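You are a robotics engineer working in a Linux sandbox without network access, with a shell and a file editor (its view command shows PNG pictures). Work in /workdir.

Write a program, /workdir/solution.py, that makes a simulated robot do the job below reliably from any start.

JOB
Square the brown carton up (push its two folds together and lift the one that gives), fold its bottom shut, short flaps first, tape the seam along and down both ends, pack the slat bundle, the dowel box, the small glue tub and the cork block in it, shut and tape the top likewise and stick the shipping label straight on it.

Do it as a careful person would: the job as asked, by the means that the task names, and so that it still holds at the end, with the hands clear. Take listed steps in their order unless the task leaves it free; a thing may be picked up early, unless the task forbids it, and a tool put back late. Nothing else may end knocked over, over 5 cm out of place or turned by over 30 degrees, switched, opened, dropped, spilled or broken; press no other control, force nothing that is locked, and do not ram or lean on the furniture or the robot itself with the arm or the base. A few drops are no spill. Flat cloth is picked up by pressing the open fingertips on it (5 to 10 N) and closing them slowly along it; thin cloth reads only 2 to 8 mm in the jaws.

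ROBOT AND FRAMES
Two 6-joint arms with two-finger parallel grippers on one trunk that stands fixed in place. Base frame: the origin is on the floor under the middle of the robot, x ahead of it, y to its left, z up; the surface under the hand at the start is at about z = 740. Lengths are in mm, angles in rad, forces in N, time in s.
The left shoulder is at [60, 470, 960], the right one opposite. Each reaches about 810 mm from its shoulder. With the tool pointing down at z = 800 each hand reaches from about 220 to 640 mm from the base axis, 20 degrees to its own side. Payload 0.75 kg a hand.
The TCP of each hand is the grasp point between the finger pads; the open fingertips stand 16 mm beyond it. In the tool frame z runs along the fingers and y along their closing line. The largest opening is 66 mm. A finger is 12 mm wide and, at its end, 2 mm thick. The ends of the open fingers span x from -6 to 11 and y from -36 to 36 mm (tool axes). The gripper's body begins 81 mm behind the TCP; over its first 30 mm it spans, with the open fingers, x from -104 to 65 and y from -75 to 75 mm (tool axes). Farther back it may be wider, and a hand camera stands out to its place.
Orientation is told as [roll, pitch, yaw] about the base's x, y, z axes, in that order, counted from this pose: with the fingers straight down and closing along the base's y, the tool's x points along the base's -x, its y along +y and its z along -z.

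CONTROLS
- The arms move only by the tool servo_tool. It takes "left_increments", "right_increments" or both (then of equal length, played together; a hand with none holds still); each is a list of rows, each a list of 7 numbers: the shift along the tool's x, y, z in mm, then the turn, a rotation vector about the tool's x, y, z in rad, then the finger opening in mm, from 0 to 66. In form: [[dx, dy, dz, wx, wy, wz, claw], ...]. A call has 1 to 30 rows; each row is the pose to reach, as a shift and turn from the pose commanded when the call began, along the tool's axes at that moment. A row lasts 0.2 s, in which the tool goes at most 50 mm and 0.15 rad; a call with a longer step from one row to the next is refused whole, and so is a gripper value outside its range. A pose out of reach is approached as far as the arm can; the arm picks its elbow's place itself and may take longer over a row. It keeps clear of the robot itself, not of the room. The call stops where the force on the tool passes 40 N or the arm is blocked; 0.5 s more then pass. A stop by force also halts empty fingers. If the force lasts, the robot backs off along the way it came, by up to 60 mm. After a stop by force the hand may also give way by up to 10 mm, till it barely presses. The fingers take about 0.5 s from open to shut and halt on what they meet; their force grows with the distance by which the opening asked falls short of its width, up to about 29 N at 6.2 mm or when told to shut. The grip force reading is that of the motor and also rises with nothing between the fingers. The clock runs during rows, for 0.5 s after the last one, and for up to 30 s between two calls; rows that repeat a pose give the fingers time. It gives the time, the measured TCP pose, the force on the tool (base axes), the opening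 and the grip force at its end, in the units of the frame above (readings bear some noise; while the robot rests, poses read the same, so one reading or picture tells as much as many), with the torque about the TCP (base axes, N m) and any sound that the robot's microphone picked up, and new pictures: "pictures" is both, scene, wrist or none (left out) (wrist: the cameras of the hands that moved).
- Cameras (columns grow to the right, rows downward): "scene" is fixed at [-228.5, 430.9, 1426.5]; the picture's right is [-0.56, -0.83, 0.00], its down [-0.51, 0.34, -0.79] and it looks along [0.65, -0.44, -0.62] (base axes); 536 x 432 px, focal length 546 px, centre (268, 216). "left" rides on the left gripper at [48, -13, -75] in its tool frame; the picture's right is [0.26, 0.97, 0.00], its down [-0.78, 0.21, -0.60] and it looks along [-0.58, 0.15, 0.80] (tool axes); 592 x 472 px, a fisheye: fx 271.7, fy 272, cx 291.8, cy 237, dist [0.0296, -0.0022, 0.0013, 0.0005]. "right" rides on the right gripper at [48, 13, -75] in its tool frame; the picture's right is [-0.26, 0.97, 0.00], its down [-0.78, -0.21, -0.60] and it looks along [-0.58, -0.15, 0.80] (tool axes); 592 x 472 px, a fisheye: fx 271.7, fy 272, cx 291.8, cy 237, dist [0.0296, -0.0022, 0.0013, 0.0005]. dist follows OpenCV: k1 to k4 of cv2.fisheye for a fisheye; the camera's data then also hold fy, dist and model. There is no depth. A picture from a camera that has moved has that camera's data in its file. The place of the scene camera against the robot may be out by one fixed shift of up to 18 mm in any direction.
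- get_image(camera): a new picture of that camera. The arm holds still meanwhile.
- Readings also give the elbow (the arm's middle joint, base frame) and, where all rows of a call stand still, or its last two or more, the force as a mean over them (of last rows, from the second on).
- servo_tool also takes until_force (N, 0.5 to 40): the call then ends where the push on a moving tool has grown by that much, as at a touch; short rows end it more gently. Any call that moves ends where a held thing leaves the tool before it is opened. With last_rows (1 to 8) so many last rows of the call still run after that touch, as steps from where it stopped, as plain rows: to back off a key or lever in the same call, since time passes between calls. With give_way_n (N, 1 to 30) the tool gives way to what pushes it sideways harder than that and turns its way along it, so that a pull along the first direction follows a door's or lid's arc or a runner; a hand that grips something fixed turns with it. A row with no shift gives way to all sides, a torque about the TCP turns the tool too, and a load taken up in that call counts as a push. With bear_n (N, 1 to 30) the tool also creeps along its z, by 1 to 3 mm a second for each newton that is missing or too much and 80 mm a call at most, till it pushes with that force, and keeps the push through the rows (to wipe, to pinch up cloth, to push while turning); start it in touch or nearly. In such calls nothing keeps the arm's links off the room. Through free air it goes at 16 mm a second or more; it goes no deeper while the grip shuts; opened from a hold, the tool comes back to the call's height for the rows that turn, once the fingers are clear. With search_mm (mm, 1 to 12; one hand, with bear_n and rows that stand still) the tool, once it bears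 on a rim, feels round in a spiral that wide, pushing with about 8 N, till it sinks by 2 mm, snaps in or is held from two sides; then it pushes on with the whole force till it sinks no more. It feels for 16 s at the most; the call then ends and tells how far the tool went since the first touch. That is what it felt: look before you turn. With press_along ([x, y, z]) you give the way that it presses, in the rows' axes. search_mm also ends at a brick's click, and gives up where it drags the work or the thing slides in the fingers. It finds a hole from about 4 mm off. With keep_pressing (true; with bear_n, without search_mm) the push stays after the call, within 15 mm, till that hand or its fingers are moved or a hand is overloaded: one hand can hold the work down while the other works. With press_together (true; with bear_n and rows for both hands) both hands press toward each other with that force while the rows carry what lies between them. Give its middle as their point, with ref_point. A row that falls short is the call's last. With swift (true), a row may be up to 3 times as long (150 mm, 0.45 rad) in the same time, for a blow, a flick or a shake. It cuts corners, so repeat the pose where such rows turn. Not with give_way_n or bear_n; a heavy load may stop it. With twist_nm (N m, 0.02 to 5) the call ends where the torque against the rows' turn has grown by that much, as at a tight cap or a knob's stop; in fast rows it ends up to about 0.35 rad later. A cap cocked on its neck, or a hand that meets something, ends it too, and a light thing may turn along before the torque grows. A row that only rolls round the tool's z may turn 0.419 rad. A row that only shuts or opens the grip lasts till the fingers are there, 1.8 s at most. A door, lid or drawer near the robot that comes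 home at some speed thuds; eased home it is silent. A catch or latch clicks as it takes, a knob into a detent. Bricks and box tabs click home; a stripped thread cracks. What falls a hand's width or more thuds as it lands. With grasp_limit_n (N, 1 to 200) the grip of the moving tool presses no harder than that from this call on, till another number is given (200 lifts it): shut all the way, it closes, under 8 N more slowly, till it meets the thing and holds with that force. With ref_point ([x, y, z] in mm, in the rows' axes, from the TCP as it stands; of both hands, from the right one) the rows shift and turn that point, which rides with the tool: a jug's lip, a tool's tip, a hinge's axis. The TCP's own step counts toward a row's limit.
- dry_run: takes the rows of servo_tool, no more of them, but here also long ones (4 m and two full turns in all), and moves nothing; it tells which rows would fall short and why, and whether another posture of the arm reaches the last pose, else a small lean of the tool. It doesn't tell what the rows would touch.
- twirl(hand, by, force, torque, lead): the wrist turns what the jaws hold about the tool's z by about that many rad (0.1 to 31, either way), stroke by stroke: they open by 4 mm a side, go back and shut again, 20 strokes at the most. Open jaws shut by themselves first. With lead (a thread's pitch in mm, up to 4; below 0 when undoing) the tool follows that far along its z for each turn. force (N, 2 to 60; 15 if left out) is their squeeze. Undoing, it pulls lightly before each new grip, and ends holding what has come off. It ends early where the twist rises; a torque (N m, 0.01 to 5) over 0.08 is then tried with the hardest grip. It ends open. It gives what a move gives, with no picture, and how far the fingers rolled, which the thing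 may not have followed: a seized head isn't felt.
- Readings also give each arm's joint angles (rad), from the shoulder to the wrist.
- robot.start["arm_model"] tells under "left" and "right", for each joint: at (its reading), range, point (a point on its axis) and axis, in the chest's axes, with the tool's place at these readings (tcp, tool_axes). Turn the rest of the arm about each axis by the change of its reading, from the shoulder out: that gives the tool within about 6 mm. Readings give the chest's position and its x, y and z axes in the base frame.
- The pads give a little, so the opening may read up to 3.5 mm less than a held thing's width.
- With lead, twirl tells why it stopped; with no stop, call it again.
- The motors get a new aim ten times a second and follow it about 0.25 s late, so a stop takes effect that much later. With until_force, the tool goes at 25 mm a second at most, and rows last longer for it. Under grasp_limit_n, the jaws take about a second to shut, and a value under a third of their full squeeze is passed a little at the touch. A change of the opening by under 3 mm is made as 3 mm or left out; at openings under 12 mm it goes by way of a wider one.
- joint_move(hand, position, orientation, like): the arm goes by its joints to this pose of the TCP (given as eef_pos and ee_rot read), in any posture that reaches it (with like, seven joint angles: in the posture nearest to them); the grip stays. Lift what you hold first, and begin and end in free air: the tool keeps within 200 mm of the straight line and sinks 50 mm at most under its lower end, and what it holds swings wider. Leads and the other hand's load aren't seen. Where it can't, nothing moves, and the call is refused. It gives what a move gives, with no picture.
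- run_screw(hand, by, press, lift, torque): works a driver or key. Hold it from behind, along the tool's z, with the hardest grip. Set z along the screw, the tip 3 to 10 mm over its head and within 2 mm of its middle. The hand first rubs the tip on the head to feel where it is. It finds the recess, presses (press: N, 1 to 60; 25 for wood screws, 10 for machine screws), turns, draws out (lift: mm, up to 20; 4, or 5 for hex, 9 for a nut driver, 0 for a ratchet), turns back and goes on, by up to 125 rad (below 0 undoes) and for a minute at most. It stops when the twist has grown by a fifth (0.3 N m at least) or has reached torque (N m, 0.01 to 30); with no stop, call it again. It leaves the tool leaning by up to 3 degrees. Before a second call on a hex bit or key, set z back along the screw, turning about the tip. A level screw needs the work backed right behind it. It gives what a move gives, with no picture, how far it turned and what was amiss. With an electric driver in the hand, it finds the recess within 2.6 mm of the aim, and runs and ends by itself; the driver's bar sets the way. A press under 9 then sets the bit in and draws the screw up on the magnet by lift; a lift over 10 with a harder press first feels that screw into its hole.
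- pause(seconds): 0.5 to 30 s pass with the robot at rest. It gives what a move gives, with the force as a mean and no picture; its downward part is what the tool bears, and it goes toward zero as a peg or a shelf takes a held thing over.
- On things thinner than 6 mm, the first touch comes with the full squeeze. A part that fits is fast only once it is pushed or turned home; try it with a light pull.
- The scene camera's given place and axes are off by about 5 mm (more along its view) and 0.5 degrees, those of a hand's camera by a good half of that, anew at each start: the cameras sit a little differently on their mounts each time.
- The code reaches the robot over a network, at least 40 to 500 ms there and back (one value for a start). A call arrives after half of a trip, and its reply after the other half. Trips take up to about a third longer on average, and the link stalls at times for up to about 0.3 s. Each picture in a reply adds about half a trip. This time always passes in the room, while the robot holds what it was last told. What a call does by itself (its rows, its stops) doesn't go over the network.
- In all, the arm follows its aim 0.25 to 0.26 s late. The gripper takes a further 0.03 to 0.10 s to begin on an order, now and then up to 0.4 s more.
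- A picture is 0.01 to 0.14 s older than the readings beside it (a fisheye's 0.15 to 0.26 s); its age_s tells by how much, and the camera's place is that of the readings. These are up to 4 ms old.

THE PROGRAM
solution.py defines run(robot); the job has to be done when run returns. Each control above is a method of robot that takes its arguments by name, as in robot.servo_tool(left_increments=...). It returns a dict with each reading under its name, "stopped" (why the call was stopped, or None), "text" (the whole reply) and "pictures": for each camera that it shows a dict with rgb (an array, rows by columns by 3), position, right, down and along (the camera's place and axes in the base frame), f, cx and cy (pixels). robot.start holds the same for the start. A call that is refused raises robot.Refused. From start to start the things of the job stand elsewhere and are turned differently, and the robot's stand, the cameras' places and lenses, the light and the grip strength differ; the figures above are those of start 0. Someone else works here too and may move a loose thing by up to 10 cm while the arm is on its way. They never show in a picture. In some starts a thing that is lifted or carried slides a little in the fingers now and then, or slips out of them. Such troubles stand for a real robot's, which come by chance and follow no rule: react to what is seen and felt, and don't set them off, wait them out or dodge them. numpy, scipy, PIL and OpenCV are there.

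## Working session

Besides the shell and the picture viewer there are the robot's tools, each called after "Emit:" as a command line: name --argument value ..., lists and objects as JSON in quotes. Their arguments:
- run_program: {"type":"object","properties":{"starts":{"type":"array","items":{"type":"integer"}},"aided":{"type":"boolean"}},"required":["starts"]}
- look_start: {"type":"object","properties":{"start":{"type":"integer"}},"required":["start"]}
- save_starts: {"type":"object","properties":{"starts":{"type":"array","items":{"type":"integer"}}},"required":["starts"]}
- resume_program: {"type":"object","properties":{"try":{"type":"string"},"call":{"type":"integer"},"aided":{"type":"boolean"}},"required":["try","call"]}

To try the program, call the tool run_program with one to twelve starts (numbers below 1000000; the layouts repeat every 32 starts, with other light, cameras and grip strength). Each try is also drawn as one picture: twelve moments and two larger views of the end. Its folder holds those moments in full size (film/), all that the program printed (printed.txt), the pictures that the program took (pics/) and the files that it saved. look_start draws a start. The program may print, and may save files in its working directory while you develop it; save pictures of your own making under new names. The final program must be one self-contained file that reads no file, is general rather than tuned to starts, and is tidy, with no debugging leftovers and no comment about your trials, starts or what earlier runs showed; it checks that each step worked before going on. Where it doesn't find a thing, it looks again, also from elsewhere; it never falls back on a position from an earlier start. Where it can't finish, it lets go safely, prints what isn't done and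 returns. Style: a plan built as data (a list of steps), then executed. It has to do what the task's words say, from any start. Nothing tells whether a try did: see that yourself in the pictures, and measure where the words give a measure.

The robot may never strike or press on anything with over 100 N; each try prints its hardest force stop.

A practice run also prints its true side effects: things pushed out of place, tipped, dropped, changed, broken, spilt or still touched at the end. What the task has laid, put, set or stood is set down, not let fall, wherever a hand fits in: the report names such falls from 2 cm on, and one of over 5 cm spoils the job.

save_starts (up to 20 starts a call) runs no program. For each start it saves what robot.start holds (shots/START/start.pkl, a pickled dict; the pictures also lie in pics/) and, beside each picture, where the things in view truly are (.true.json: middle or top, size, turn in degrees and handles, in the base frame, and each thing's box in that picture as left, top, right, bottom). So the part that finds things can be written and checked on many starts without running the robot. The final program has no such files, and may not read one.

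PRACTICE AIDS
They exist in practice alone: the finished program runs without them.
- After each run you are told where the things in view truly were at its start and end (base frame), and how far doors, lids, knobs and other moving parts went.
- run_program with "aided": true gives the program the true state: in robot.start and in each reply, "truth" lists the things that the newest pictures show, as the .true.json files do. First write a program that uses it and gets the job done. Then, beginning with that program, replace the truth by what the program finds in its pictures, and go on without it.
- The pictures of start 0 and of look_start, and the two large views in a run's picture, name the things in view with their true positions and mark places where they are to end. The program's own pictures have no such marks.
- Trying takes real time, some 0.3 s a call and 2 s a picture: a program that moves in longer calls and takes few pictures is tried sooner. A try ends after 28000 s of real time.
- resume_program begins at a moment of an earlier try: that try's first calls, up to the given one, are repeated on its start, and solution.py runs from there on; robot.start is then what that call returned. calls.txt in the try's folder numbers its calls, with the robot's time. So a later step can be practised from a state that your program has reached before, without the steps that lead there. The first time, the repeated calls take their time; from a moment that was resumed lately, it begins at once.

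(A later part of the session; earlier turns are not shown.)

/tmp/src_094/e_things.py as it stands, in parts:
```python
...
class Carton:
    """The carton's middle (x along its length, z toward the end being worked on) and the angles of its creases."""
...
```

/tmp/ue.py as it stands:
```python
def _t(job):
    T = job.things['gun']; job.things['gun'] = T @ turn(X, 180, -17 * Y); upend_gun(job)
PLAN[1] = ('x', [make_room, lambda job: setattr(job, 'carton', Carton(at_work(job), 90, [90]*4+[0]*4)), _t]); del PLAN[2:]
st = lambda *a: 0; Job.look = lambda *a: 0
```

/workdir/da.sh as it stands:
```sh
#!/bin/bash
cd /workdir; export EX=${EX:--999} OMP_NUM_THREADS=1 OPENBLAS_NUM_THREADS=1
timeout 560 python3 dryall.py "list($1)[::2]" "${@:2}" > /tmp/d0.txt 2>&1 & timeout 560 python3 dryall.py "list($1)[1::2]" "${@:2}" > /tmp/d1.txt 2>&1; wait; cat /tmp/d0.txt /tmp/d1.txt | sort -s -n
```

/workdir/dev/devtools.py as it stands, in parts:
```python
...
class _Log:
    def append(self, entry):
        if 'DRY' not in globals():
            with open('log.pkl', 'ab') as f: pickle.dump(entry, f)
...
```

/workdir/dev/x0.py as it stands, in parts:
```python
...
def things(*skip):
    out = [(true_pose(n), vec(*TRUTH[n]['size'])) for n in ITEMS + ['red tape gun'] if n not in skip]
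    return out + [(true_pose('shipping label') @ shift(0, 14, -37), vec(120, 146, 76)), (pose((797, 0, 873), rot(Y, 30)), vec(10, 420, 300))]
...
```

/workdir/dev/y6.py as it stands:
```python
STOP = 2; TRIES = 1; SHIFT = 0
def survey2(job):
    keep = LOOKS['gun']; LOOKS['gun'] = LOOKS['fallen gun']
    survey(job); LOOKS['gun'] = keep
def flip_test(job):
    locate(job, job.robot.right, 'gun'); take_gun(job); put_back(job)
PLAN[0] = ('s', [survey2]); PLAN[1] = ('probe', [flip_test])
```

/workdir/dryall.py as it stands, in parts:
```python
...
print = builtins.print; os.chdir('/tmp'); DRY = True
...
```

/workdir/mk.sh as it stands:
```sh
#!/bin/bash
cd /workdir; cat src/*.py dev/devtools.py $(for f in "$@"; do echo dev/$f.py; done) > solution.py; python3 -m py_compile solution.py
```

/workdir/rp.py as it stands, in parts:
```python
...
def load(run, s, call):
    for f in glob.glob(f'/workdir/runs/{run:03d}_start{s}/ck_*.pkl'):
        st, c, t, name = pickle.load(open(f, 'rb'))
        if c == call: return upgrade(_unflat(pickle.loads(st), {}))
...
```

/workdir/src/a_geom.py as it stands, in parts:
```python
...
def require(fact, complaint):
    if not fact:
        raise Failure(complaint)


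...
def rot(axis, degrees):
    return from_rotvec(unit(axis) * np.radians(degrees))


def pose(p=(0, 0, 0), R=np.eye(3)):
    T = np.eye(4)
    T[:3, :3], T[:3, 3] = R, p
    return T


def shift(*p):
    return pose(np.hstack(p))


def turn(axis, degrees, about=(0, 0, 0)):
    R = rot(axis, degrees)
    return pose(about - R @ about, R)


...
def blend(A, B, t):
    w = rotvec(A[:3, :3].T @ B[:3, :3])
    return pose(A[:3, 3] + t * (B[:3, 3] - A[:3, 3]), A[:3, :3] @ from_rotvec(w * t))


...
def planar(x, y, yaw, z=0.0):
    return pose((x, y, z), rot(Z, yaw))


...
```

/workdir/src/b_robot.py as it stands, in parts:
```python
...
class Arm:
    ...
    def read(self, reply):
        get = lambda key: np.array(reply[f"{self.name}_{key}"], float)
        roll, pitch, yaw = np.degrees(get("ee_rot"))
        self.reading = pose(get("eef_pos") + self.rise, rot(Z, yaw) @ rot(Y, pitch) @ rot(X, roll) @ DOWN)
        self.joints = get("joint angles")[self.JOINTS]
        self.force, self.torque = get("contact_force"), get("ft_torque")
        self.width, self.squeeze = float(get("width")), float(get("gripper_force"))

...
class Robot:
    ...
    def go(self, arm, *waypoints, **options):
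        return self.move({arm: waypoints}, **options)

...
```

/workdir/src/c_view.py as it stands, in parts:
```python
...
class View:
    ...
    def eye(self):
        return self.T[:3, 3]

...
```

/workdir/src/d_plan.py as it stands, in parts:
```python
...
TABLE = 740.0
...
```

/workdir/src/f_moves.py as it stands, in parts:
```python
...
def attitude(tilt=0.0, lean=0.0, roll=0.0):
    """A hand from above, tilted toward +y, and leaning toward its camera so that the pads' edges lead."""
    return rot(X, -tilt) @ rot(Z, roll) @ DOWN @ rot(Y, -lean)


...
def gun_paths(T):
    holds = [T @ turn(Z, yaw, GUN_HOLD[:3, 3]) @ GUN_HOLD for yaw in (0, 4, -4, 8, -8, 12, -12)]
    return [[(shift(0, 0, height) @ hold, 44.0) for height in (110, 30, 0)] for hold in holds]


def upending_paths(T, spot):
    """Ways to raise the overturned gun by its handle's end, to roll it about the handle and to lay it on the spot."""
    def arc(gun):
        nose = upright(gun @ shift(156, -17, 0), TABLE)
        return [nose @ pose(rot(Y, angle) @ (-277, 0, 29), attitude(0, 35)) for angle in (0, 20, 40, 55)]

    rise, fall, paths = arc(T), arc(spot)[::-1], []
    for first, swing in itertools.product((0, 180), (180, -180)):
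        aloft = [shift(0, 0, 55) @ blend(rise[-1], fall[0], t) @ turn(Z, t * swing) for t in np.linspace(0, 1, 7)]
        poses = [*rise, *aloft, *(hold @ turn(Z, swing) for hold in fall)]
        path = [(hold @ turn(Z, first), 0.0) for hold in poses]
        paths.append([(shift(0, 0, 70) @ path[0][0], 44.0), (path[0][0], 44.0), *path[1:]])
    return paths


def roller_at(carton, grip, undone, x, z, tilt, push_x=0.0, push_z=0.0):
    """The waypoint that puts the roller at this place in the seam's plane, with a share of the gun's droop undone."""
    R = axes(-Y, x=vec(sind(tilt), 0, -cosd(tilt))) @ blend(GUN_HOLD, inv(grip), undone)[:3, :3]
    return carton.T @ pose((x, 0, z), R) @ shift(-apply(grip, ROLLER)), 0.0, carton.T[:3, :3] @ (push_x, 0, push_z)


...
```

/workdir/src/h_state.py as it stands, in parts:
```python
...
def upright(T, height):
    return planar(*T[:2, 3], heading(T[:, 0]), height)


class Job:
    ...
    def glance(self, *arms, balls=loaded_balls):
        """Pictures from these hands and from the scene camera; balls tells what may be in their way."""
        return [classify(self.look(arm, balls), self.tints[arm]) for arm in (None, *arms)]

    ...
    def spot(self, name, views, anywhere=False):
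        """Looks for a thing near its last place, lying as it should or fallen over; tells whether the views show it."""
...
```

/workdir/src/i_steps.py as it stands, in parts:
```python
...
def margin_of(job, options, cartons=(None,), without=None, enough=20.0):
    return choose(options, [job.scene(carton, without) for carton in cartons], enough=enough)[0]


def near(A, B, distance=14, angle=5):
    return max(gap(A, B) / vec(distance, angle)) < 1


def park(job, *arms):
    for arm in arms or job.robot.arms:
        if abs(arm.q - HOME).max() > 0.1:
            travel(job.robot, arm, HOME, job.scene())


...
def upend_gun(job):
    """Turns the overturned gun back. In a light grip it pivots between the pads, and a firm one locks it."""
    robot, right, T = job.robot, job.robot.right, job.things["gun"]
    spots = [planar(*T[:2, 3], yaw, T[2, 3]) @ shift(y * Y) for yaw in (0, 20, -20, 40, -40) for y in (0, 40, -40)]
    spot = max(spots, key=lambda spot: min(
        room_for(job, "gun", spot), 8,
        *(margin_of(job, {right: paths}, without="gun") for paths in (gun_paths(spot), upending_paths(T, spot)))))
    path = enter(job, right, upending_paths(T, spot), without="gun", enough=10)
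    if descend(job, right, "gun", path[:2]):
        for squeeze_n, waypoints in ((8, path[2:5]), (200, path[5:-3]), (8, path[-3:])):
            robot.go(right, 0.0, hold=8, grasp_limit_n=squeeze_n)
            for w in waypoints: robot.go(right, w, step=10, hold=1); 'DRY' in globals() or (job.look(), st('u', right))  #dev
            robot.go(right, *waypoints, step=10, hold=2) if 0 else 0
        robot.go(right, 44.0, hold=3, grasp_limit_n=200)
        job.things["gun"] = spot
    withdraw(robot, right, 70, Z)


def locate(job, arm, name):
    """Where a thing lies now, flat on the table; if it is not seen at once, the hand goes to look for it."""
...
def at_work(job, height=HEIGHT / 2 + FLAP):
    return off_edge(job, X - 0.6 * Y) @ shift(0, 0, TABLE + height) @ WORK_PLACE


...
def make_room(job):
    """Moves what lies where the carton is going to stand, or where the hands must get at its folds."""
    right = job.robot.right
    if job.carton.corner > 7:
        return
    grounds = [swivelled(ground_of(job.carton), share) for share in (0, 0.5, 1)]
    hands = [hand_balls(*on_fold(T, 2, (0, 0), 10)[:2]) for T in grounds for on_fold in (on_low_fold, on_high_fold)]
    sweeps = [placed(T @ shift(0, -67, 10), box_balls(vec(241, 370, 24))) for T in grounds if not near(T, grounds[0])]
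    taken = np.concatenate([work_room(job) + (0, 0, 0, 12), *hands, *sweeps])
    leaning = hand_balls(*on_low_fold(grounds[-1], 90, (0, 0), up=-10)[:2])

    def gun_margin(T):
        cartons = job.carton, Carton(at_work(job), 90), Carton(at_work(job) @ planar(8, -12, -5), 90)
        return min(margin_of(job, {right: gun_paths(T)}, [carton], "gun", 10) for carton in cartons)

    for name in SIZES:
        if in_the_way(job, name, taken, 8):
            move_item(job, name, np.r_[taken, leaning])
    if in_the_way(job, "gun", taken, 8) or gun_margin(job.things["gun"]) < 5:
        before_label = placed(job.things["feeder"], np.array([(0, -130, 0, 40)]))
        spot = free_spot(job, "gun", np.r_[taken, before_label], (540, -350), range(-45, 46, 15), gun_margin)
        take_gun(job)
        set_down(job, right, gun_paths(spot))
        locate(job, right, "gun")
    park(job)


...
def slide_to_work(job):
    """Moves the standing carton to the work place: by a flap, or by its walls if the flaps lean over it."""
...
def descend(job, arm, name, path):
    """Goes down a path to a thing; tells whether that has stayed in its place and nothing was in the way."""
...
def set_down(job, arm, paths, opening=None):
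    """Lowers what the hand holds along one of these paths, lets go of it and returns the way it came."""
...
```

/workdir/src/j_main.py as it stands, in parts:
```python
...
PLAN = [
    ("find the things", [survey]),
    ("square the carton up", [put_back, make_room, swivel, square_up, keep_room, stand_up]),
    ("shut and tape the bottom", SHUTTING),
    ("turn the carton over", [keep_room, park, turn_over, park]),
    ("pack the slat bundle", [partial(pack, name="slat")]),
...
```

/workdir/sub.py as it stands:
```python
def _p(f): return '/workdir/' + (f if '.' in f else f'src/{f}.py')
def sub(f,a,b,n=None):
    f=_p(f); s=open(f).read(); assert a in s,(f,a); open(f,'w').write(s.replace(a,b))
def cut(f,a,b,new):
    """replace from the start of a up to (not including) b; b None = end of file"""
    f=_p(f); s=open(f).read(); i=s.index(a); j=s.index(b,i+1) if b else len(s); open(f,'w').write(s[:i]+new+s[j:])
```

Emit:
resume_program --try "101_start1034" --call 72 --aided true

```text
start 1034: the program ran to its end; ended at 146 s after 0 calls; force stops 0; side effects: none; picture: runs/103_start1034/film.png
truly, at the start (base frame, mm): brown carton middle [330.0, 74.0, 742.0], turned -95.0 degrees; slat bundle middle [370.0, 307.0, 755.0], turned 158.0 degrees; brown carton inside top [290.0, 78.0, 818.0], turned -95.0 degrees; dowel box middle [331.0, 418.0, 757.0], turned -168.0 degrees; small glue tub middle [510.0, 393.0, 757.0], turned -55.0 degrees; cork block middle [574.0, 178.0, 754.0], turned 155.0 degrees; shipping label middle [503.0, -483.0, 815.0], turned -92.0 degrees; brown carton back wall middle [317.0, -75.0, 751.0], turned to 178.0 degrees (shut 90.0, open 0.0); brown carton back top flap middle [400.0, -82.0, 751.0],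 turned to 0.0 degrees (shut 90.0, open 0.0); brown carton back bottom flap middle [233.0, -68.0, 751.0], turned to 0.0 degrees (shut 90.0, open 0.0); brown carton front top flap middle [413.0, 67.0, 742.0], turned to 0.0 degrees (shut 90.0, open 0.0); brown carton left wall middle [333.0, 109.0, 748.0], turned to 2.0 degrees (shut 90.0, open 0.0); brown carton left top flap middle [412.0, 102.0, 748.0], turned to 0.0 degrees (shut 90.0, open 0.0); brown carton front bottom flap middle [246.0, 81.0, 742.0], turned to 0.0 degrees (shut 90.0, open 0.0); red tape gun middle [448.0, -270.0, 769.0], turned 16.0 degrees; brown carton left bottom flap middle [253.0, 116.0, 748.0], turned to 0.0 degrees (shut 90.0, open 0.0)
truly, at the end (base frame, mm): brown carton middle [330.0, 74.0, 742.0], turned -95.0 degrees; slat bundle middle [370.0, 307.0, 755.0], turned 158.0 degrees; brown carton inside top [290.0, 78.0, 818.0], turned -95.0 degrees; dowel box middle [331.0, 418.0, 757.0], turned -168.0 degrees; small glue tub middle [510.0, 393.0, 757.0], turned -55.0 degrees; cork block middle [574.0, 178.0, 754.0], turned 155.0 degrees; shipping label middle [503.0, -483.0, 815.0], turned -92.0 degrees; red tape gun middle [480.0, -363.0, 767.0], turned 21.0 degrees; label feeder middle [529.0, -484.0, 777.0], turned -92.0 degrees; brown carton back top flap middle [400.0, -82.0, 751.0], turned to 0.0 degrees (shut 90.0, open 0.0); brown carton right wall middle [314.0, -110.0, 744.0], turned to 2.0 degrees (shut 90.0, open 0.0); brown carton back wall middle [317.0, -75.0, 751.0], turned to 178.0 degrees (shut 90.0, open 0.0); brown carton right bottom flap middle [234.0, -103.0, 744.0], turned to -0.0 degrees (shut 90.0, open 0.0); brown carton back bottom flap middle [233.0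, -68.0, 751.0], turned to 0.0 degrees (shut 90.0, open 0.0); brown carton front top flap middle [413.0, 67.0, 742.0], turned to 0.0 degrees (shut 90.0, open 0.0); brown carton left wall middle [333.0, 109.0, 748.0], turned to 2.0 degrees (shut 90.0, open 0.0)
truly, parts that move: brown carton back wall turns from 90 (shut) to 0 (open) degrees: 178 at the start, 178 to 178 on the way, 178 at the end; brown carton back top flap turns from 90 (shut) to 0 (open) degrees: 0 at the start, 0 to 0 on the way, 0 at the end; brown carton back bottom flap turns from 90 (shut) to 0 (open) degrees: 0 at the start, 0 to 0 on the way, 0 at the end; brown carton front top flap turns from 90 (shut) to 0 (open) degrees: 0 at the start, 0 to 0 on the way, 0 at the end; brown carton left wall turns from 90 (shut) to 0 (open) degrees: 2 at the start, 2 to 2 on the way, 2 at the end; brown carton left top flap turns from 90 (shut) to 0 (open) degrees: 0 at the start, 0 to 0 on the way, 0 at the end; brown carton front bottom flap turns from 90 (shut) to 0 (open) degrees: 0 at the start, 0 to 0 on the way, 0 at the end; brown carton left bottom flap turns from 90 (shut) to 0 (open) degrees: 0 at the start, 0 to 0 on the way, 0 at the end
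```

```bash
cd /workdir && cat runs/103_start1034/out.txt | head -3; echo "def restore(link): return None, None" >> dev/y6.py && ./mk.sh rep y6
```

```text
restored 102_start1034/ck_170.0_463.pkl 1.0 probe_label 17.0
ALL DONE 0
```

Emit:
resume_program --try "101_start1034" --call 72 --aided true

```text
start 1034: the program crashed; ended at 146 s after 0 calls; force stops 0; side effects: none; picture: runs/104_start1034/film.png
truly, at the start (base frame, mm): brown carton middle [330.0, 74.0, 742.0], turned -95.0 degrees; slat bundle middle [370.0, 307.0, 755.0], turned 158.0 degrees; brown carton inside top [290.0, 78.0, 818.0], turned -95.0 degrees; dowel box middle [331.0, 418.0, 757.0], turned -168.0 degrees; small glue tub middle [510.0, 393.0, 757.0], turned -55.0 degrees; cork block middle [574.0, 178.0, 754.0], turned 155.0 degrees; shipping label middle [503.0, -483.0, 815.0], turned -92.0 degrees; brown carton back wall middle [317.0, -75.0, 751.0], turned to 178.0 degrees (shut 90.0, open 0.0); brown carton back top flap middle [400.0, -82.0, 751.0], turned to 0.0 degrees (shut 90.0, open 0.0); brown carton back bottom flap middle [233.0, -68.0, 751.0], turned to 0.0 degrees (shut 90.0, open 0.0); brown carton front top flap middle [413.0, 67.0, 742.0], turned to 0.0 degrees (shut 90.0, open 0.0); brown carton left wall middle [333.0, 109.0, 748.0], turned to 2.0 degrees (shut 90.0, open 0.0); brown carton left top flap middle [412.0, 102.0, 748.0], turned to 0.0 degrees (shut 90.0, open 0.0); brown carton front bottom flap middle [246.0, 81.0, 742.0], turned to 0.0 degrees (shut 90.0, open 0.0); red tape gun middle [448.0, -270.0, 769.0], turned 16.0 degrees; brown carton left bottom flap middle [253.0, 116.0, 748.0], turned to 0.0 degrees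 (shut 90.0, open 0.0)
truly, at the end (base frame, mm): brown carton middle [330.0, 74.0, 742.0], turned -95.0 degrees; slat bundle middle [370.0, 307.0, 755.0], turned 158.0 degrees; brown carton inside top [290.0, 78.0, 818.0], turned -95.0 degrees; dowel box middle [331.0, 418.0, 757.0], turned -168.0 degrees; small glue tub middle [510.0, 393.0, 757.0], turned -55.0 degrees; cork block middle [574.0, 178.0, 754.0], turned 155.0 degrees; shipping label middle [503.0, -483.0, 815.0], turned -92.0 degrees; red tape gun middle [480.0, -363.0, 767.0], turned 21.0 degrees; label feeder middle [529.0, -484.0, 777.0], turned -92.0 degrees; brown carton back top flap middle [400.0, -82.0, 751.0], turned to 0.0 degrees (shut 90.0, open 0.0); brown carton right wall middle [314.0, -110.0, 744.0], turned to 2.0 degrees (shut 90.0, open 0.0); brown carton back wall middle [317.0, -75.0, 751.0], turned to 178.0 degrees (shut 90.0, open 0.0); brown carton right bottom flap middle [234.0, -103.0, 744.0], turned to -0.0 degrees (shut 90.0, open 0.0); brown carton back bottom flap middle [233.0, -68.0, 751.0], turned to 0.0 degrees (shut 90.0, open 0.0); brown carton front top flap middle [413.0, 67.0, 742.0], turned to 0.0 degrees (shut 90.0, open 0.0); brown carton left wall middle [333.0, 109.0, 748.0], turned to 2.0 degrees (shut 90.0, open 0.0)
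truly, parts that move: brown carton back wall turns from 90 (shut) to 0 (open) degrees: 178 at the start, 178 to 178 on the way, 178 at the end; brown carton back top flap turns from 90 (shut) to 0 (open) degrees: 0 at the start, 0 to 0 on the way, 0 at the end; brown carton back bottom flap turns from 90 (shut) to 0 (open) degrees: 0 at the start, 0 to 0 on the way, 0 at the end; brown carton front top flap turns from 90 (shut) to 0 (open) degrees: 0 at the start, 0 to 0 on the way, 0 at the end; brown carton left wall turns from 90 (shut) to 0 (open) degrees: 2 at the start, 2 to 2 on the way, 2 at the end; brown carton left top flap turns from 90 (shut) to 0 (open) degrees: 0 at the start, 0 to 0 on the way, 0 at the end; brown carton front bottom flap turns from 90 (shut) to 0 (open) degrees: 0 at the start, 0 to 0 on the way, 0 at the end; brown carton left bottom flap turns from 90 (shut) to 0 (open) degrees: 0 at the start, 0 to 0 on the way, 0 at the end
Traceback (most recent call last):
  File "solution.py", line 2705, in run
    job, done = restore(link); job = job or Job(link); n0, k0 = map(int, done.split()[0].split('.')) if done else (0, -1)
                                            ~~~^^^^^^
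  File "solution.py", line 1444, in __init__
    self.robot = Robot(link)
                 ~~~~~^^^^^^
  File "solution.py", line 276, in __init__
    self.left, self.right = Arm("left", link.start), Arm("right", link.start)
                            ~~~^^^^^^^^^^^^^^^^^^^^
  File "solution.py", line 166, in __init__
    self.mount = inv(self.reading) @ camera_pose(start["pictures"][name])
                                                 ~~~~~~~~~~~~~~~~~^^^^^^
KeyError: 'left'
```

```bash
cd /workdir && A=1 python3 f.py | cut -c1-3500
```

```text
Traceback (most recent call last):
  File "/workdir/f.py", line 7, in <module>
    for l in open(d + '/out.txt'):
             ~~~~^^^^^^^^^^^^^^^^
FileNotFoundError: [Errno 2] No such file or directory: '/workdir/runs/104_start1034/out.txt'
```

```bash
cd /workdir && sed -i '/^def restore/d' dev/y6.py && cat >> dev/y6.py <<'EOF'
def restore(link):
    pics = {c: link.get_image(camera=c)['pictures'][c] for c in ('left', 'right', 'scene')}
    link.start['pictures'] = pics
    if 'arm_model' not in link.start: link.start['arm_model'] = pickle.load(open('/workdir/shots/10/start.pkl', 'rb'))['arm_model']
    return None, None
EOF
./mk.sh rep y6
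```

```text
(no output)
```

Emit:
resume_program --try "101_start1034" --call 72 --aided true

```text
start 1034: the program ran to its end; ended at 264 s after 58 calls; force stops 0; side effects: none; picture: runs/105_start1034/film.png
truly, at the start (base frame, mm): brown carton middle [330.0, 74.0, 742.0], turned -95.0 degrees; slat bundle middle [370.0, 307.0, 755.0], turned 158.0 degrees; brown carton inside top [290.0, 78.0, 818.0], turned -95.0 degrees; dowel box middle [331.0, 418.0, 757.0], turned -168.0 degrees; small glue tub middle [510.0, 393.0, 757.0], turned -55.0 degrees; cork block middle [574.0, 178.0, 754.0], turned 155.0 degrees; shipping label middle [503.0, -483.0, 815.0], turned -92.0 degrees; brown carton back wall middle [317.0, -75.0, 751.0], turned to 178.0 degrees (shut 90.0, open 0.0); brown carton back top flap middle [400.0, -82.0, 751.0], turned to 0.0 degrees (shut 90.0, open 0.0); brown carton back bottom flap middle [233.0, -68.0, 751.0], turned to 0.0 degrees (shut 90.0, open 0.0); brown carton front top flap middle [413.0, 67.0, 742.0], turned to 0.0 degrees (shut 90.0, open 0.0); brown carton left wall middle [333.0, 109.0, 748.0], turned to 2.0 degrees (shut 90.0, open 0.0); brown carton left top flap middle [412.0, 102.0, 748.0], turned to 0.0 degrees (shut 90.0, open 0.0); brown carton front bottom flap middle [246.0, 81.0, 742.0], turned to 0.0 degrees (shut 90.0, open 0.0); red tape gun middle [448.0, -270.0, 769.0], turned 16.0 degrees; brown carton left bottom flap middle [253.0, 116.0, 748.0], turned to 0.0 degrees (shut 90.0, open 0.0)
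truly, at the end (base frame, mm): brown carton middle [330.0, 74.0, 742.0], turned -95.0 degrees; slat bundle middle [370.0, 307.0, 755.0], turned 158.0 degrees; brown carton inside top [290.0, 78.0, 818.0], turned -95.0 degrees; dowel box middle [331.0, 418.0, 757.0], turned -168.0 degrees; small glue tub middle [510.0, 393.0, 757.0], turned -55.0 degrees; cork block middle [574.0, 178.0, 754.0], turned 155.0 degrees; shipping label middle [503.0, -483.0, 815.0], turned -92.0 degrees; red tape gun middle [480.0, -363.0, 767.0], turned 21.0 degrees; label feeder middle [529.0, -484.0, 777.0], turned -92.0 degrees
truly, parts that move: brown carton back wall turns from 90 (shut) to 0 (open) degrees: 178 at the start, 178 to 178 on the way, 178 at the end; brown carton back top flap turns from 90 (shut) to 0 (open) degrees: 0 at the start, 0 to 0 on the way, 0 at the end; brown carton back bottom flap turns from 90 (shut) to 0 (open) degrees: 0 at the start, 0 to 0 on the way, 0 at the end; brown carton front top flap turns from 90 (shut) to 0 (open) degrees: 0 at the start, 0 to 0 on the way, 0 at the end; brown carton left wall turns from 90 (shut) to 0 (open) degrees: 2 at the start, 2 to 2 on the way, 2 at the end; brown carton left top flap turns from 90 (shut) to 0 (open) degrees: 0 at the start, 0 to 0 on the way, 0 at the end; brown carton front bottom flap turns from 90 (shut) to 0 (open) degrees: 0 at the start, 0 to 0 on the way, 0 at the end; brown carton left bottom flap turns from 90 (shut) to 0 (open) degrees: 0 at the start, 0 to 0 on the way, 0 at the end
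```

```bash
cd /workdir && A=1 python3 f.py | cut -c1-3500
```

```text
==105_start1034
F leaflet 0.44 F carton 0.66 F gun 0.42 F feeder 0.55 F slat 0.63 F dowel 0.7 F tub 0.79 F cork 0.72 edge 200.0; rise -3.7; found gun 2.4 feeder 1.7 slat 1.2 dowel 1.0 tub 1.0 cork 1.0; <survey2 46>; L#48 gun 31 0.52 473 -367 762 y20 e 1 -1 -5 y-1 TILT; pick -inf; right -99, -99, -99, -99; -2, 19, -2, 17, 27, 38, 38, 38, 38, 38, 14, 29, 29, 20, 7, 19; Trying to probe: the hands cannot get there.; NOT DONE probe
```

```bash
cd /workdir && python3 - <<'EOF'
from sub import *
s=open('/workdir/src/f_moves.py').read()
a=s.index('def upending_paths'); b=s.index('def roller_at(')
s=s[:a]+'''def upending_paths(T, spot):
    """Ways to raise the overturned gun by its handle's end, to roll it about the handle and to lay it on the spot."""
    def arc(gun, lean, top):
        nose = upright(gun @ shift(156, -17, 0), TABLE)
        return [nose @ pose(rot(Y, t * top) @ (-277, 0, 29), attitude(0, lean + t * (90 - top - lean)))
                for t in (0, 0.4, 0.7, 1)]

    paths = []
    for top, lean, first, swing in itertools.product((55, 46), (10, 35), (0, 180), (180, -180)):
        rise, fall = arc(T, lean, top), arc(spot, lean, top)[::-1]
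        aloft = [shift(0, 0, 55) @ blend(rise[-1], fall[0], t) @ turn(Z, t * swing) for t in np.linspace(0, 1, 7)]
        path = [(hold @ turn(Z, first), 0.0) for hold in (*rise, *aloft, *(hold @ turn(Z, swing) for hold in fall))]
        paths.append([(shift(0, 0, 70) @ path[0][0], 44.0), (path[0][0], 44.0), *path[1:]])
    return paths


'''+s[b:]
open('/workdir/src/f_moves.py','w').write(s)
EOF
./mk.sh rep y1; OE="$(cat /tmp/ue.py)" ./dc.sh 'range(32)' | grep FAIL | cut -c1-60; sed 's/T = job.things\[.gun.\];/T = planar(473, -367, 20, 769) @ shift(0, 34, 0); job.things["gun"] = T;/' /tmp/ue.py > /tmp/ue2.py;  OE="$(cat /tmp/ue2.py)" ./da.sh '[10]' | cut -c1-260; ./mk.sh rep y6
```

```text
22 |1: spot tub 8.0 spot gun -7.7 -9 FAIL the hands cannot g
10 |1:   spot gun 6.1 (array([ 555., -315.]), -15) 6 10 10
```

Emit:
resume_program --try "101_start1034" --call 72 --aided true

```text
start 1034: the program ran to its end; ended at 359 s after 119 calls; force stops 0; side effects: none; picture: runs/106_start1034/film.png
truly, at the start (base frame, mm): brown carton middle [330.0, 74.0, 742.0], turned -95.0 degrees; slat bundle middle [370.0, 307.0, 755.0], turned 158.0 degrees; brown carton inside top [290.0, 78.0, 818.0], turned -95.0 degrees; dowel box middle [331.0, 418.0, 757.0], turned -168.0 degrees; small glue tub middle [510.0, 393.0, 757.0], turned -55.0 degrees; cork block middle [574.0, 178.0, 754.0], turned 155.0 degrees; shipping label middle [503.0, -483.0, 815.0], turned -92.0 degrees; brown carton back wall middle [317.0, -75.0, 751.0], turned to 178.0 degrees (shut 90.0, open 0.0); brown carton back top flap middle [400.0, -82.0, 751.0], turned to 0.0 degrees (shut 90.0, open 0.0); brown carton back bottom flap middle [233.0, -68.0, 751.0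], turned to 0.0 degrees (shut 90.0, open 0.0); brown carton front top flap middle [413.0, 67.0, 742.0], turned to 0.0 degrees (shut 90.0, open 0.0); brown carton left wall middle [333.0, 109.0, 748.0], turned to 2.0 degrees (shut 90.0, open 0.0); brown carton left top flap middle [412.0, 102.0, 748.0], turned to 0.0 degrees (shut 90.0, open 0.0); brown carton front bottom flap middle [246.0, 81.0, 742.0], turned to 0.0 degrees (shut 90.0, open 0.0); red tape gun middle [448.0, -270.0, 769.0], turned 16.0 degrees; brown carton left bottom flap middle [253.0, 116.0, 748.0], turned to 0.0 degrees (shut 90.0, open 0.0)
truly, at the end (base frame, mm): brown carton middle [330.0, 74.0, 742.0], turned -95.0 degrees; slat bundle middle [370.0, 307.0, 755.0], turned 158.0 degrees; brown carton inside top [290.0, 78.0, 818.0], turned -95.0 degrees; dowel box middle [331.0, 418.0, 757.0], turned -168.0 degrees; small glue tub middle [510.0, 393.0, 757.0], turned -55.0 degrees; cork block middle [574.0, 178.0, 754.0], turned 155.0 degrees; shipping label middle [503.0, -483.0, 815.0], turned -92.0 degrees; red tape gun middle [488.0, -330.0, 769.0], turned -2.0 degrees; label feeder middle [529.0, -484.0, 777.0], turned -92.0 degrees; brown carton right top flap middle [394.0, -117.0, 744.0], turned to -0.0 degrees (shut 90.0, open 0.0); brown carton back top flap middle [400.0, -82.0, 751.0], turned to 0.0 degrees (shut 90.0, open 0.0); brown carton back wall middle [317.0, -75.0, 751.0], turned to 178.0 degrees (shut 90.0, open 0.0); brown carton right bottom flap middle [234.0, -103.0, 744.0], turned to -0.0 degrees (shut 90.0, open 0.0); brown carton back bottom flap middle [233.0, -68.0, 751.0], turned to 0.0 degrees (shut 90.0, open 0.0); brown carton left wall middle [333.0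, 109.0, 748.0], turned to 2.0 degrees (shut 90.0, open 0.0); brown carton left top flap middle [412.0, 102.0, 748.0], turned to 0.0 degrees (shut 90.0, open 0.0)
truly, parts that move: brown carton back wall turns from 90 (shut) to 0 (open) degrees: 178 at the start, 178 to 178 on the way, 178 at the end; brown carton back top flap turns from 90 (shut) to 0 (open) degrees: 0 at the start, 0 to 0 on the way, 0 at the end; brown carton back bottom flap turns from 90 (shut) to 0 (open) degrees: 0 at the start, 0 to 0 on the way, 0 at the end; brown carton front top flap turns from 90 (shut) to 0 (open) degrees: 0 at the start, 0 to 0 on the way, 0 at the end; brown carton left wall turns from 90 (shut) to 0 (open) degrees: 2 at the start, 2 to 2 on the way, 2 at the end; brown carton left top flap turns from 90 (shut) to 0 (open) degrees: 0 at the start, 0 to 0 on the way, 0 at the end; brown carton front bottom flap turns from 90 (shut) to 0 (open) degrees: 0 at the start, 0 to 0 on the way, 0 at the end; brown carton left bottom flap turns from 90 (shut) to 0 (open) degrees: 0 at the start, 0 to 0 on the way, 0 at the end
```

```bash
cd /workdir && A=1 python3 f.py | cut -c1-3500
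```

```text
==106_start1034
F leaflet 0.44 F carton 0.66 F gun 0.42 F feeder 0.54 F slat 0.62 F dowel 0.71 F tub 0.8 F cork 0.72 edge 200.0; rise -3.3; found gun 2.1 feeder 1.5 slat 1.1 dowel 1.0 tub 0.8 cork 0.8; <survey2 46>; L#48 gun 32 0.52 473 -367 762 y20 e 1 -1 -5 y-1 TILT; pick 9.9 r1; u #56 r 380 -380 868 err -2 1.7 -3.2 0.1 0.9 -0.1 F 1 -0 -8 w 22.1 7.5; u #58 r 424 -365 931 err -2.1 -0 -4.3 0.2 1.1 -0.3 F 0 -1 -7 w 22.3 8.2; u #60 r 484 -344 981 err -2.5 -0.7 -2.9 0.1 0.9 -0.2 F -7 -2 -4 w 22.1 8.1; u #63 r 483 -344 1028 err -2.8 -0.3 -10.9 -0.4 1.9 -0.3 F 1 -0 -9 w 21.6 32.2; u #65 r 485 -344 1030 err -2.4 -0.1 -8.8 -0.3 1.7 -0.4 F -6 -2 -5 w 21.6 31.8; u #67 r 486 -344 1030 err -2.9 -0.3 -9 -0.2 1.7 -0.4 F -5 -2 -4 w 21.6 32.2; u #69 r 487 -345 1030 err -2.5 -1.4 -8.1 -0.1 1.6 -0.5 F -4 -2 -5 w 21.6 32.2; u #71 r 488 -344 1030 err -2.9 -0.2 -8.3 0 1.5 -0.5 F -6 -3 -7 w 21.6 31.8; u #73 r 490 -345 1030 err -2.5 -0.8 -8.1 -0.1 1.5 -0.7 F -6 -2 -5 w 21.6 32.4; u #75 r 492 -344 1031 err -1.9 -0.2 -7.6 -0.1 1.3 -0.7 F -5 -3 -6 w 21.6 32.1; u #77 r 494 -343 988 err 0.7 1.2 4.5 -0.3 -0.5 0.4 F -1 0 8 w 21.6 31.7; u #80 r 429 -344 933 err -0.8 0.2 -2.4 -0.4 0.3 0.1 F 8 2 -2 w 22.3 8.7; u #82 r 382 -344 870 err -0.6 0.3 -1 -0.3 0.1 -0.2 F 2 -0 2 w 22.7 9.1; u #84 r 352 -345 770 err 0.5 -1.1 1.4 0 -0.1 -0.4 F 0 -0 5 w 22.7 5.6; pick 20.0 r0; L#92 gun 138 0.81 483 -334 768 y-2 e 2 0 -1 y1; L#94 gun 140 0.81 483 -334 768 y-2 e 2 -1 -1 y1; pick 7.2 r0; L#99 gun 144 0.81 483 -334 768 y-2 e 2 0 -1 y1; L#102 gun 131 0.79 483 -334 768 y-2 e 2 0 -1 y1; gr gun 21.6 32.7 0.6 0.7 0.1; pick 10.0 r0; G#108 gun 62 1.00 d 0 1 -2 r 0.1 0.4 0.9 w21.6 true -1 1 -1; down 0 0 2 | 0 1 0; L#116 gun 146 0.82 481 -333 768 y-2 e 2 0 -1 y1; <flip_test 116>; ALL DONE 33
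```

```bash
cd /workdir; python3 - <<'EOF'
from sub import *
s=open('/workdir/src/i_steps.py').read()
a=s.index("            for w in waypoints: robot.go"); b=s.index("        robot.go(right, 44.0, hold=3, grasp_limit_n=200)")
s=s[:a]+"            robot.go(right, *waypoints, step=10, hold=2)\n"+s[b:]
s=s.replace("for squeeze_n, waypoints in ((8,","for force, waypoints in ((8,").replace("grasp_limit_n=squeeze_n","grasp_limit_n=force")
open('/workdir/src/i_steps.py','w').write(s)
sub('i_steps','''        set_down(job, right, gun_paths(spot))
        locate(job, right, "gun")
''','''        set_down(job, right, gun_paths(spot))
        require(near(locate(job, right, "gun"), spot, 25, 15), "the gun is not where it was meant to lie")
''')
EOF
./mk.sh rep y1; grep -h "L#.* gun" runs/09[5-9]_start*/out.txt runs/100_start*/out.txt | awk '{n++; if ($4<0.55) print}  END {print n}' | cut -c1-90 | tail -32; grep -H "spot gun" runs/09[3-9]_start*/out.txt runs/100_start*/out.txt | sed 's/.*start\([0-9]*\).*spot gun/\1/; s/(array(\[//; s/\]),//' | awk '{printf "%d:%s(%s%s%s  ", $1%32, $2,$3,$4,$5}' | tr -s ' ' '\n' | sort -n | tr '\n' ' '; OE="del PLAN[2:]; PLAN[1]=('x',[make_room])" ./da.sh 'range(32)' | grep -o "^[0-9]* \|spot gun[^)]*)[^)]*)" | tr -d '\n' | sed 's/(array(\[//g; s/\]),//g; s/spot gun//g'
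```

```text
  L#215 gun 10 0.52 553 -289 769 y-16 e 1 -3 0 y-1
  L#586 gun -2 0.09 551 -286 769 y-14 e 1 0 0 y1
  L#273 gun 3 0.29 583 -368 769 y48
  L#439 gun -62 0.00 559 -271 770 y2 e -1 1 1 y0
  L#240 gun -21 0.15 497 -234 769 y-56
  L#638 gun 27 0.48 500 -290 769 y38 e 1 2 0 y0
  L#832 gun 22 0.45 499 -291 769 y38 e 1 1 0 y1
  L#360 gun 31 0.50 562 -276 770 y3 e 0 1 1 y1
  L#151 gun 10 0.53 513 -236 769 y11
  L#721 gun 4 0.36 632 -312 769 y57 e 0 2 0 y1
  L#733 gun 37 0.54 629 -210 770 y6 e 0 3 1 y2
  L#643 gun 0 0.00 407 -364 769 y31 e -1 2 0 y1
617
1:9.1(505.,-290.30) 1:9.1(505.,-290.30) 1:9.1(505.,-290.30) 2:10.0(530.,-265.0) 2:10.0(530.,-265.0) 2:10.0(530.,-290.-15) 3:9.1(630.,-315.45) 3:9.1(630.,-315.45) 3:9.1(630.,-315.45) 5:3.6(655.,-140.30) 6:4.1(680.,-240.0) 7:-9.5(655.,-240.15) 7:2.1(630.,-215.0) 9:10.0(580.,-390.-15) 10:5.2(455.,-315.0) 10:8.3(555.,-290.-15) 11:10.0(605.,-340.-15) 11:10.0(605.,-340.-15) 11:10.0(605.,-340.-15) 13:10.0(630.,-265.0) 14:-2.9(630.,-215.0) 15:10.0(530.,-290.-15) 16:9.7(655.,-240.45) 16:9.7(655.,-240.45) 17:10.0(655.,-290.45) 17:10.0(655.,-290.45) 17:10.0(655.,-290.45) 18:-4.0(680.,-265.-30) 18:-4.0(680.,-265.-30) 18:-4.4(680.,-265.-30) 20:10.0(580.,-365.45) 20:10.0(580.,-365.45) 22:-0.6(505.,-240.0) 22:-0.7(505.,-240.0) 23:8.3(505.,-265.0) 23:8.3(505.,-265.0) 23:8.6(505.,-265.0) 24:10.0(555.,-340.-15) 24:10.0(555.,-340.-15) 26:10.0(405.,-365.30) 26:9.6(405.,-365.30) 27:10.0(630.,-240.0) 27:10.0(630.,-240.0) 30:10.0(530.,-265.0) 30:10.0(530.,-265.0) 30:10.0(530.,-265.0) 31:10.0(555.,-365.30) 0 1  9.1  505., -290. 30)2  10.0  480., -290. -15)3  5.3  605., -265. 0)4 5  2.3  580., -190. 30)6  2.1  680., -240. 0)7  1.4  555., -240. 15)8 9  10.0  580., -390. -15)10  6.1  555., -315. -15)11  9.5  605., -340. -15)12 13  10.0  630., -265.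 0)14  0.9  605., -190. 30)15  8.3  505., -290. 0)16  10.0  655., -265. 45)17  10.0  605., -290. 0)18  4.4  680., -165. 15)19 20  10.0  580., -390. 45)21 22  -7.7  580., -265. -15)23 24  10.0  555., -340. -15)25 26 27  10.0  630., -240. 0)28 29 30  4.7  655., -315. -45)31  10.0  580., -340. 30)
```

```bash
cd /workdir && python3 - <<'EOF'
from sub import *
sub('i_steps','''        cartons = job.carton, Carton(at_work(job), 90), Carton(at_work(job) @ planar(8, -12, -5), 90)
        return min(margin_of(job, {right: gun_paths(T)}, [carton], "gun", 10) for carton in cartons)
''','''        standing, drifted = (Carton(at_work(job) @ drift, 90) for drift in (np.eye(4), planar(8, -12, -5)))
        return min(margin_of(job, {right: gun_paths(T)}, [carton], "gun", 10) + leeway
                   for carton, leeway in ((job.carton, 0), (standing, 0), (drifted, 5)))
''')
sub('i_steps','''    if descend(job, right, "gun", path[:2]):
''','''    if job.spot("gun", job.glance(right)) and near(job.things["gun"], T) and descend(job, right, "gun", path[:2]):
''')
EOF
./mk.sh rep y1; OE="del PLAN[2:]; PLAN[1]=('x',[make_room])" ./da.sh 'range(32)' | grep -o "^[0-9]* \|spot gun[^)]*)[^)]*)" | tr -d '\n' | sed 's/(array(\[//g; s/\]),//g; s/spot gun//g'; echo; cat > /tmp/g28.py <<'EOF'
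def _t(job):
    for nm, G in (('layout', job.things['gun']), ('1020', planar(539, -250, 4, 769))):
        print(nm, G[:2, 3], [round(margin_of(job, {job.robot.right: gun_paths(G)}, [Carton(at_work(job) @ d, 90)], 'gun', 10), 1) for d in (np.eye(4), planar(8, -12, -5), planar(0, -10, 0), planar(0, 0, -8))])
PLAN[1] = ('x', [_t]); del PLAN[2:]
EOF
OE="$(cat /tmp/g28.py)" ./da.sh '[28]'; cat > /tmp/cl.py <<'EOF'
def _t(job):
    for d in (planar(-35, -10, -9), planar(15, -20, -9), planar(-10, 25, 9)):
        for h, fl in ((121, [52, 88, 52, 88] + [0] * 4), (47.5, [52, 88, 52, 88] + [90] * 4)):
            job.carton = Carton(at_work(job, h) @ d, 88, fl); park(job); slide_to_work(job); print('ok' if near(job.carton.T, at_work(job, h)) else 'NO')
PLAN[1] = ('x', [make_room, _t]); del PLAN[2:]
EOF
OE="$(cat /tmp/cl.py)" ./da.sh 'range(32)' | sed 's/ *spot[^)]*)[^)]*)//g; s/ *style [0-9]* [0-9]*//g' | awk '{o=$1; for(i=2;i<=NF;i++) if ($i !~ /^[0-9]+$/) o=o" "$i; printf "%s; ", o}' | sed 's/|1://g'
```

```text
0 1  9.1  505., -290. 30)2  10.0  505., -290. -15)3  5.3  605., -265. 0)4 5  2.3  580., -190. 30)6  2.1  680., -240. 0)7  1.5  555., -240. 15)8 9  10.0  580., -390. -15)10  6.1  555., -315. -15)11  9.5  605., -340. -15)12 13  10.0  630., -265. 0)14  0.9  605., -190. 30)15  9.7  580., -290. -15)16  10.0  655., -265. 45)17  10.0  605., -290. 0)18  8.3  680., -190. 0)19 20  10.0  580., -390. 45)21 22  -2.7  580., -265. -15)23 24  10.0  555., -340. -15)25 26 27  10.0  630., -240. 0)28 29 30  7.5  555., -265. 0)31  10.0  580., -340. 30)
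28 |1: layout [ 520. -254.] [np.float64(7.1), np.float64(7.1), np.float64(7.1), np.float64(7.1)] 1020 [ 539. -250.] [np.float64(-1.4), np.float64(-6.4), np.float64(-5.7), np.float64(-5.7)]
0  NO NO NO NO ok ok; 1  NO NO NO NO ok ok; 2  NO NO NO NO ok ok; 3  NO NO NO NO ok ok; 4  NO NO NO NO ok ok; 5  NO NO NO NO ok ok; 6  NO NO NO NO ok ok; 7  NO NO NO NO ok ok; 8  NO NO NO NO ok ok; 9  NO NO NO NO ok ok; 10  NO NO NO NO ok ok; 11  NO NO NO NO ok ok; 12  NO NO NO NO ok ok; 13  NO NO NO NO ok ok; 14  NO NO NO NO ok ok; 15  NO NO NO NO ok ok; 16  NO NO NO NO ok ok; 17  NO NO NO NO ok ok; 18  NO NO NO NO ok ok; 19  NO NO NO NO ok ok; 20  NO NO NO NO ok ok; 21  NO NO NO NO ok ok; 22  NO NO NO NO ok ok; 23  NO NO NO NO ok ok; 24  NO NO NO NO ok ok; 25  NO NO NO NO ok ok; 26  NO NO NO NO ok ok; 27  NO NO NO NO ok ok; 28  NO NO NO NO ok ok; 29  NO NO NO NO ok ok; 30  NO NO NO NO ok ok; 31  NO NO NO NO ok ok; 
```

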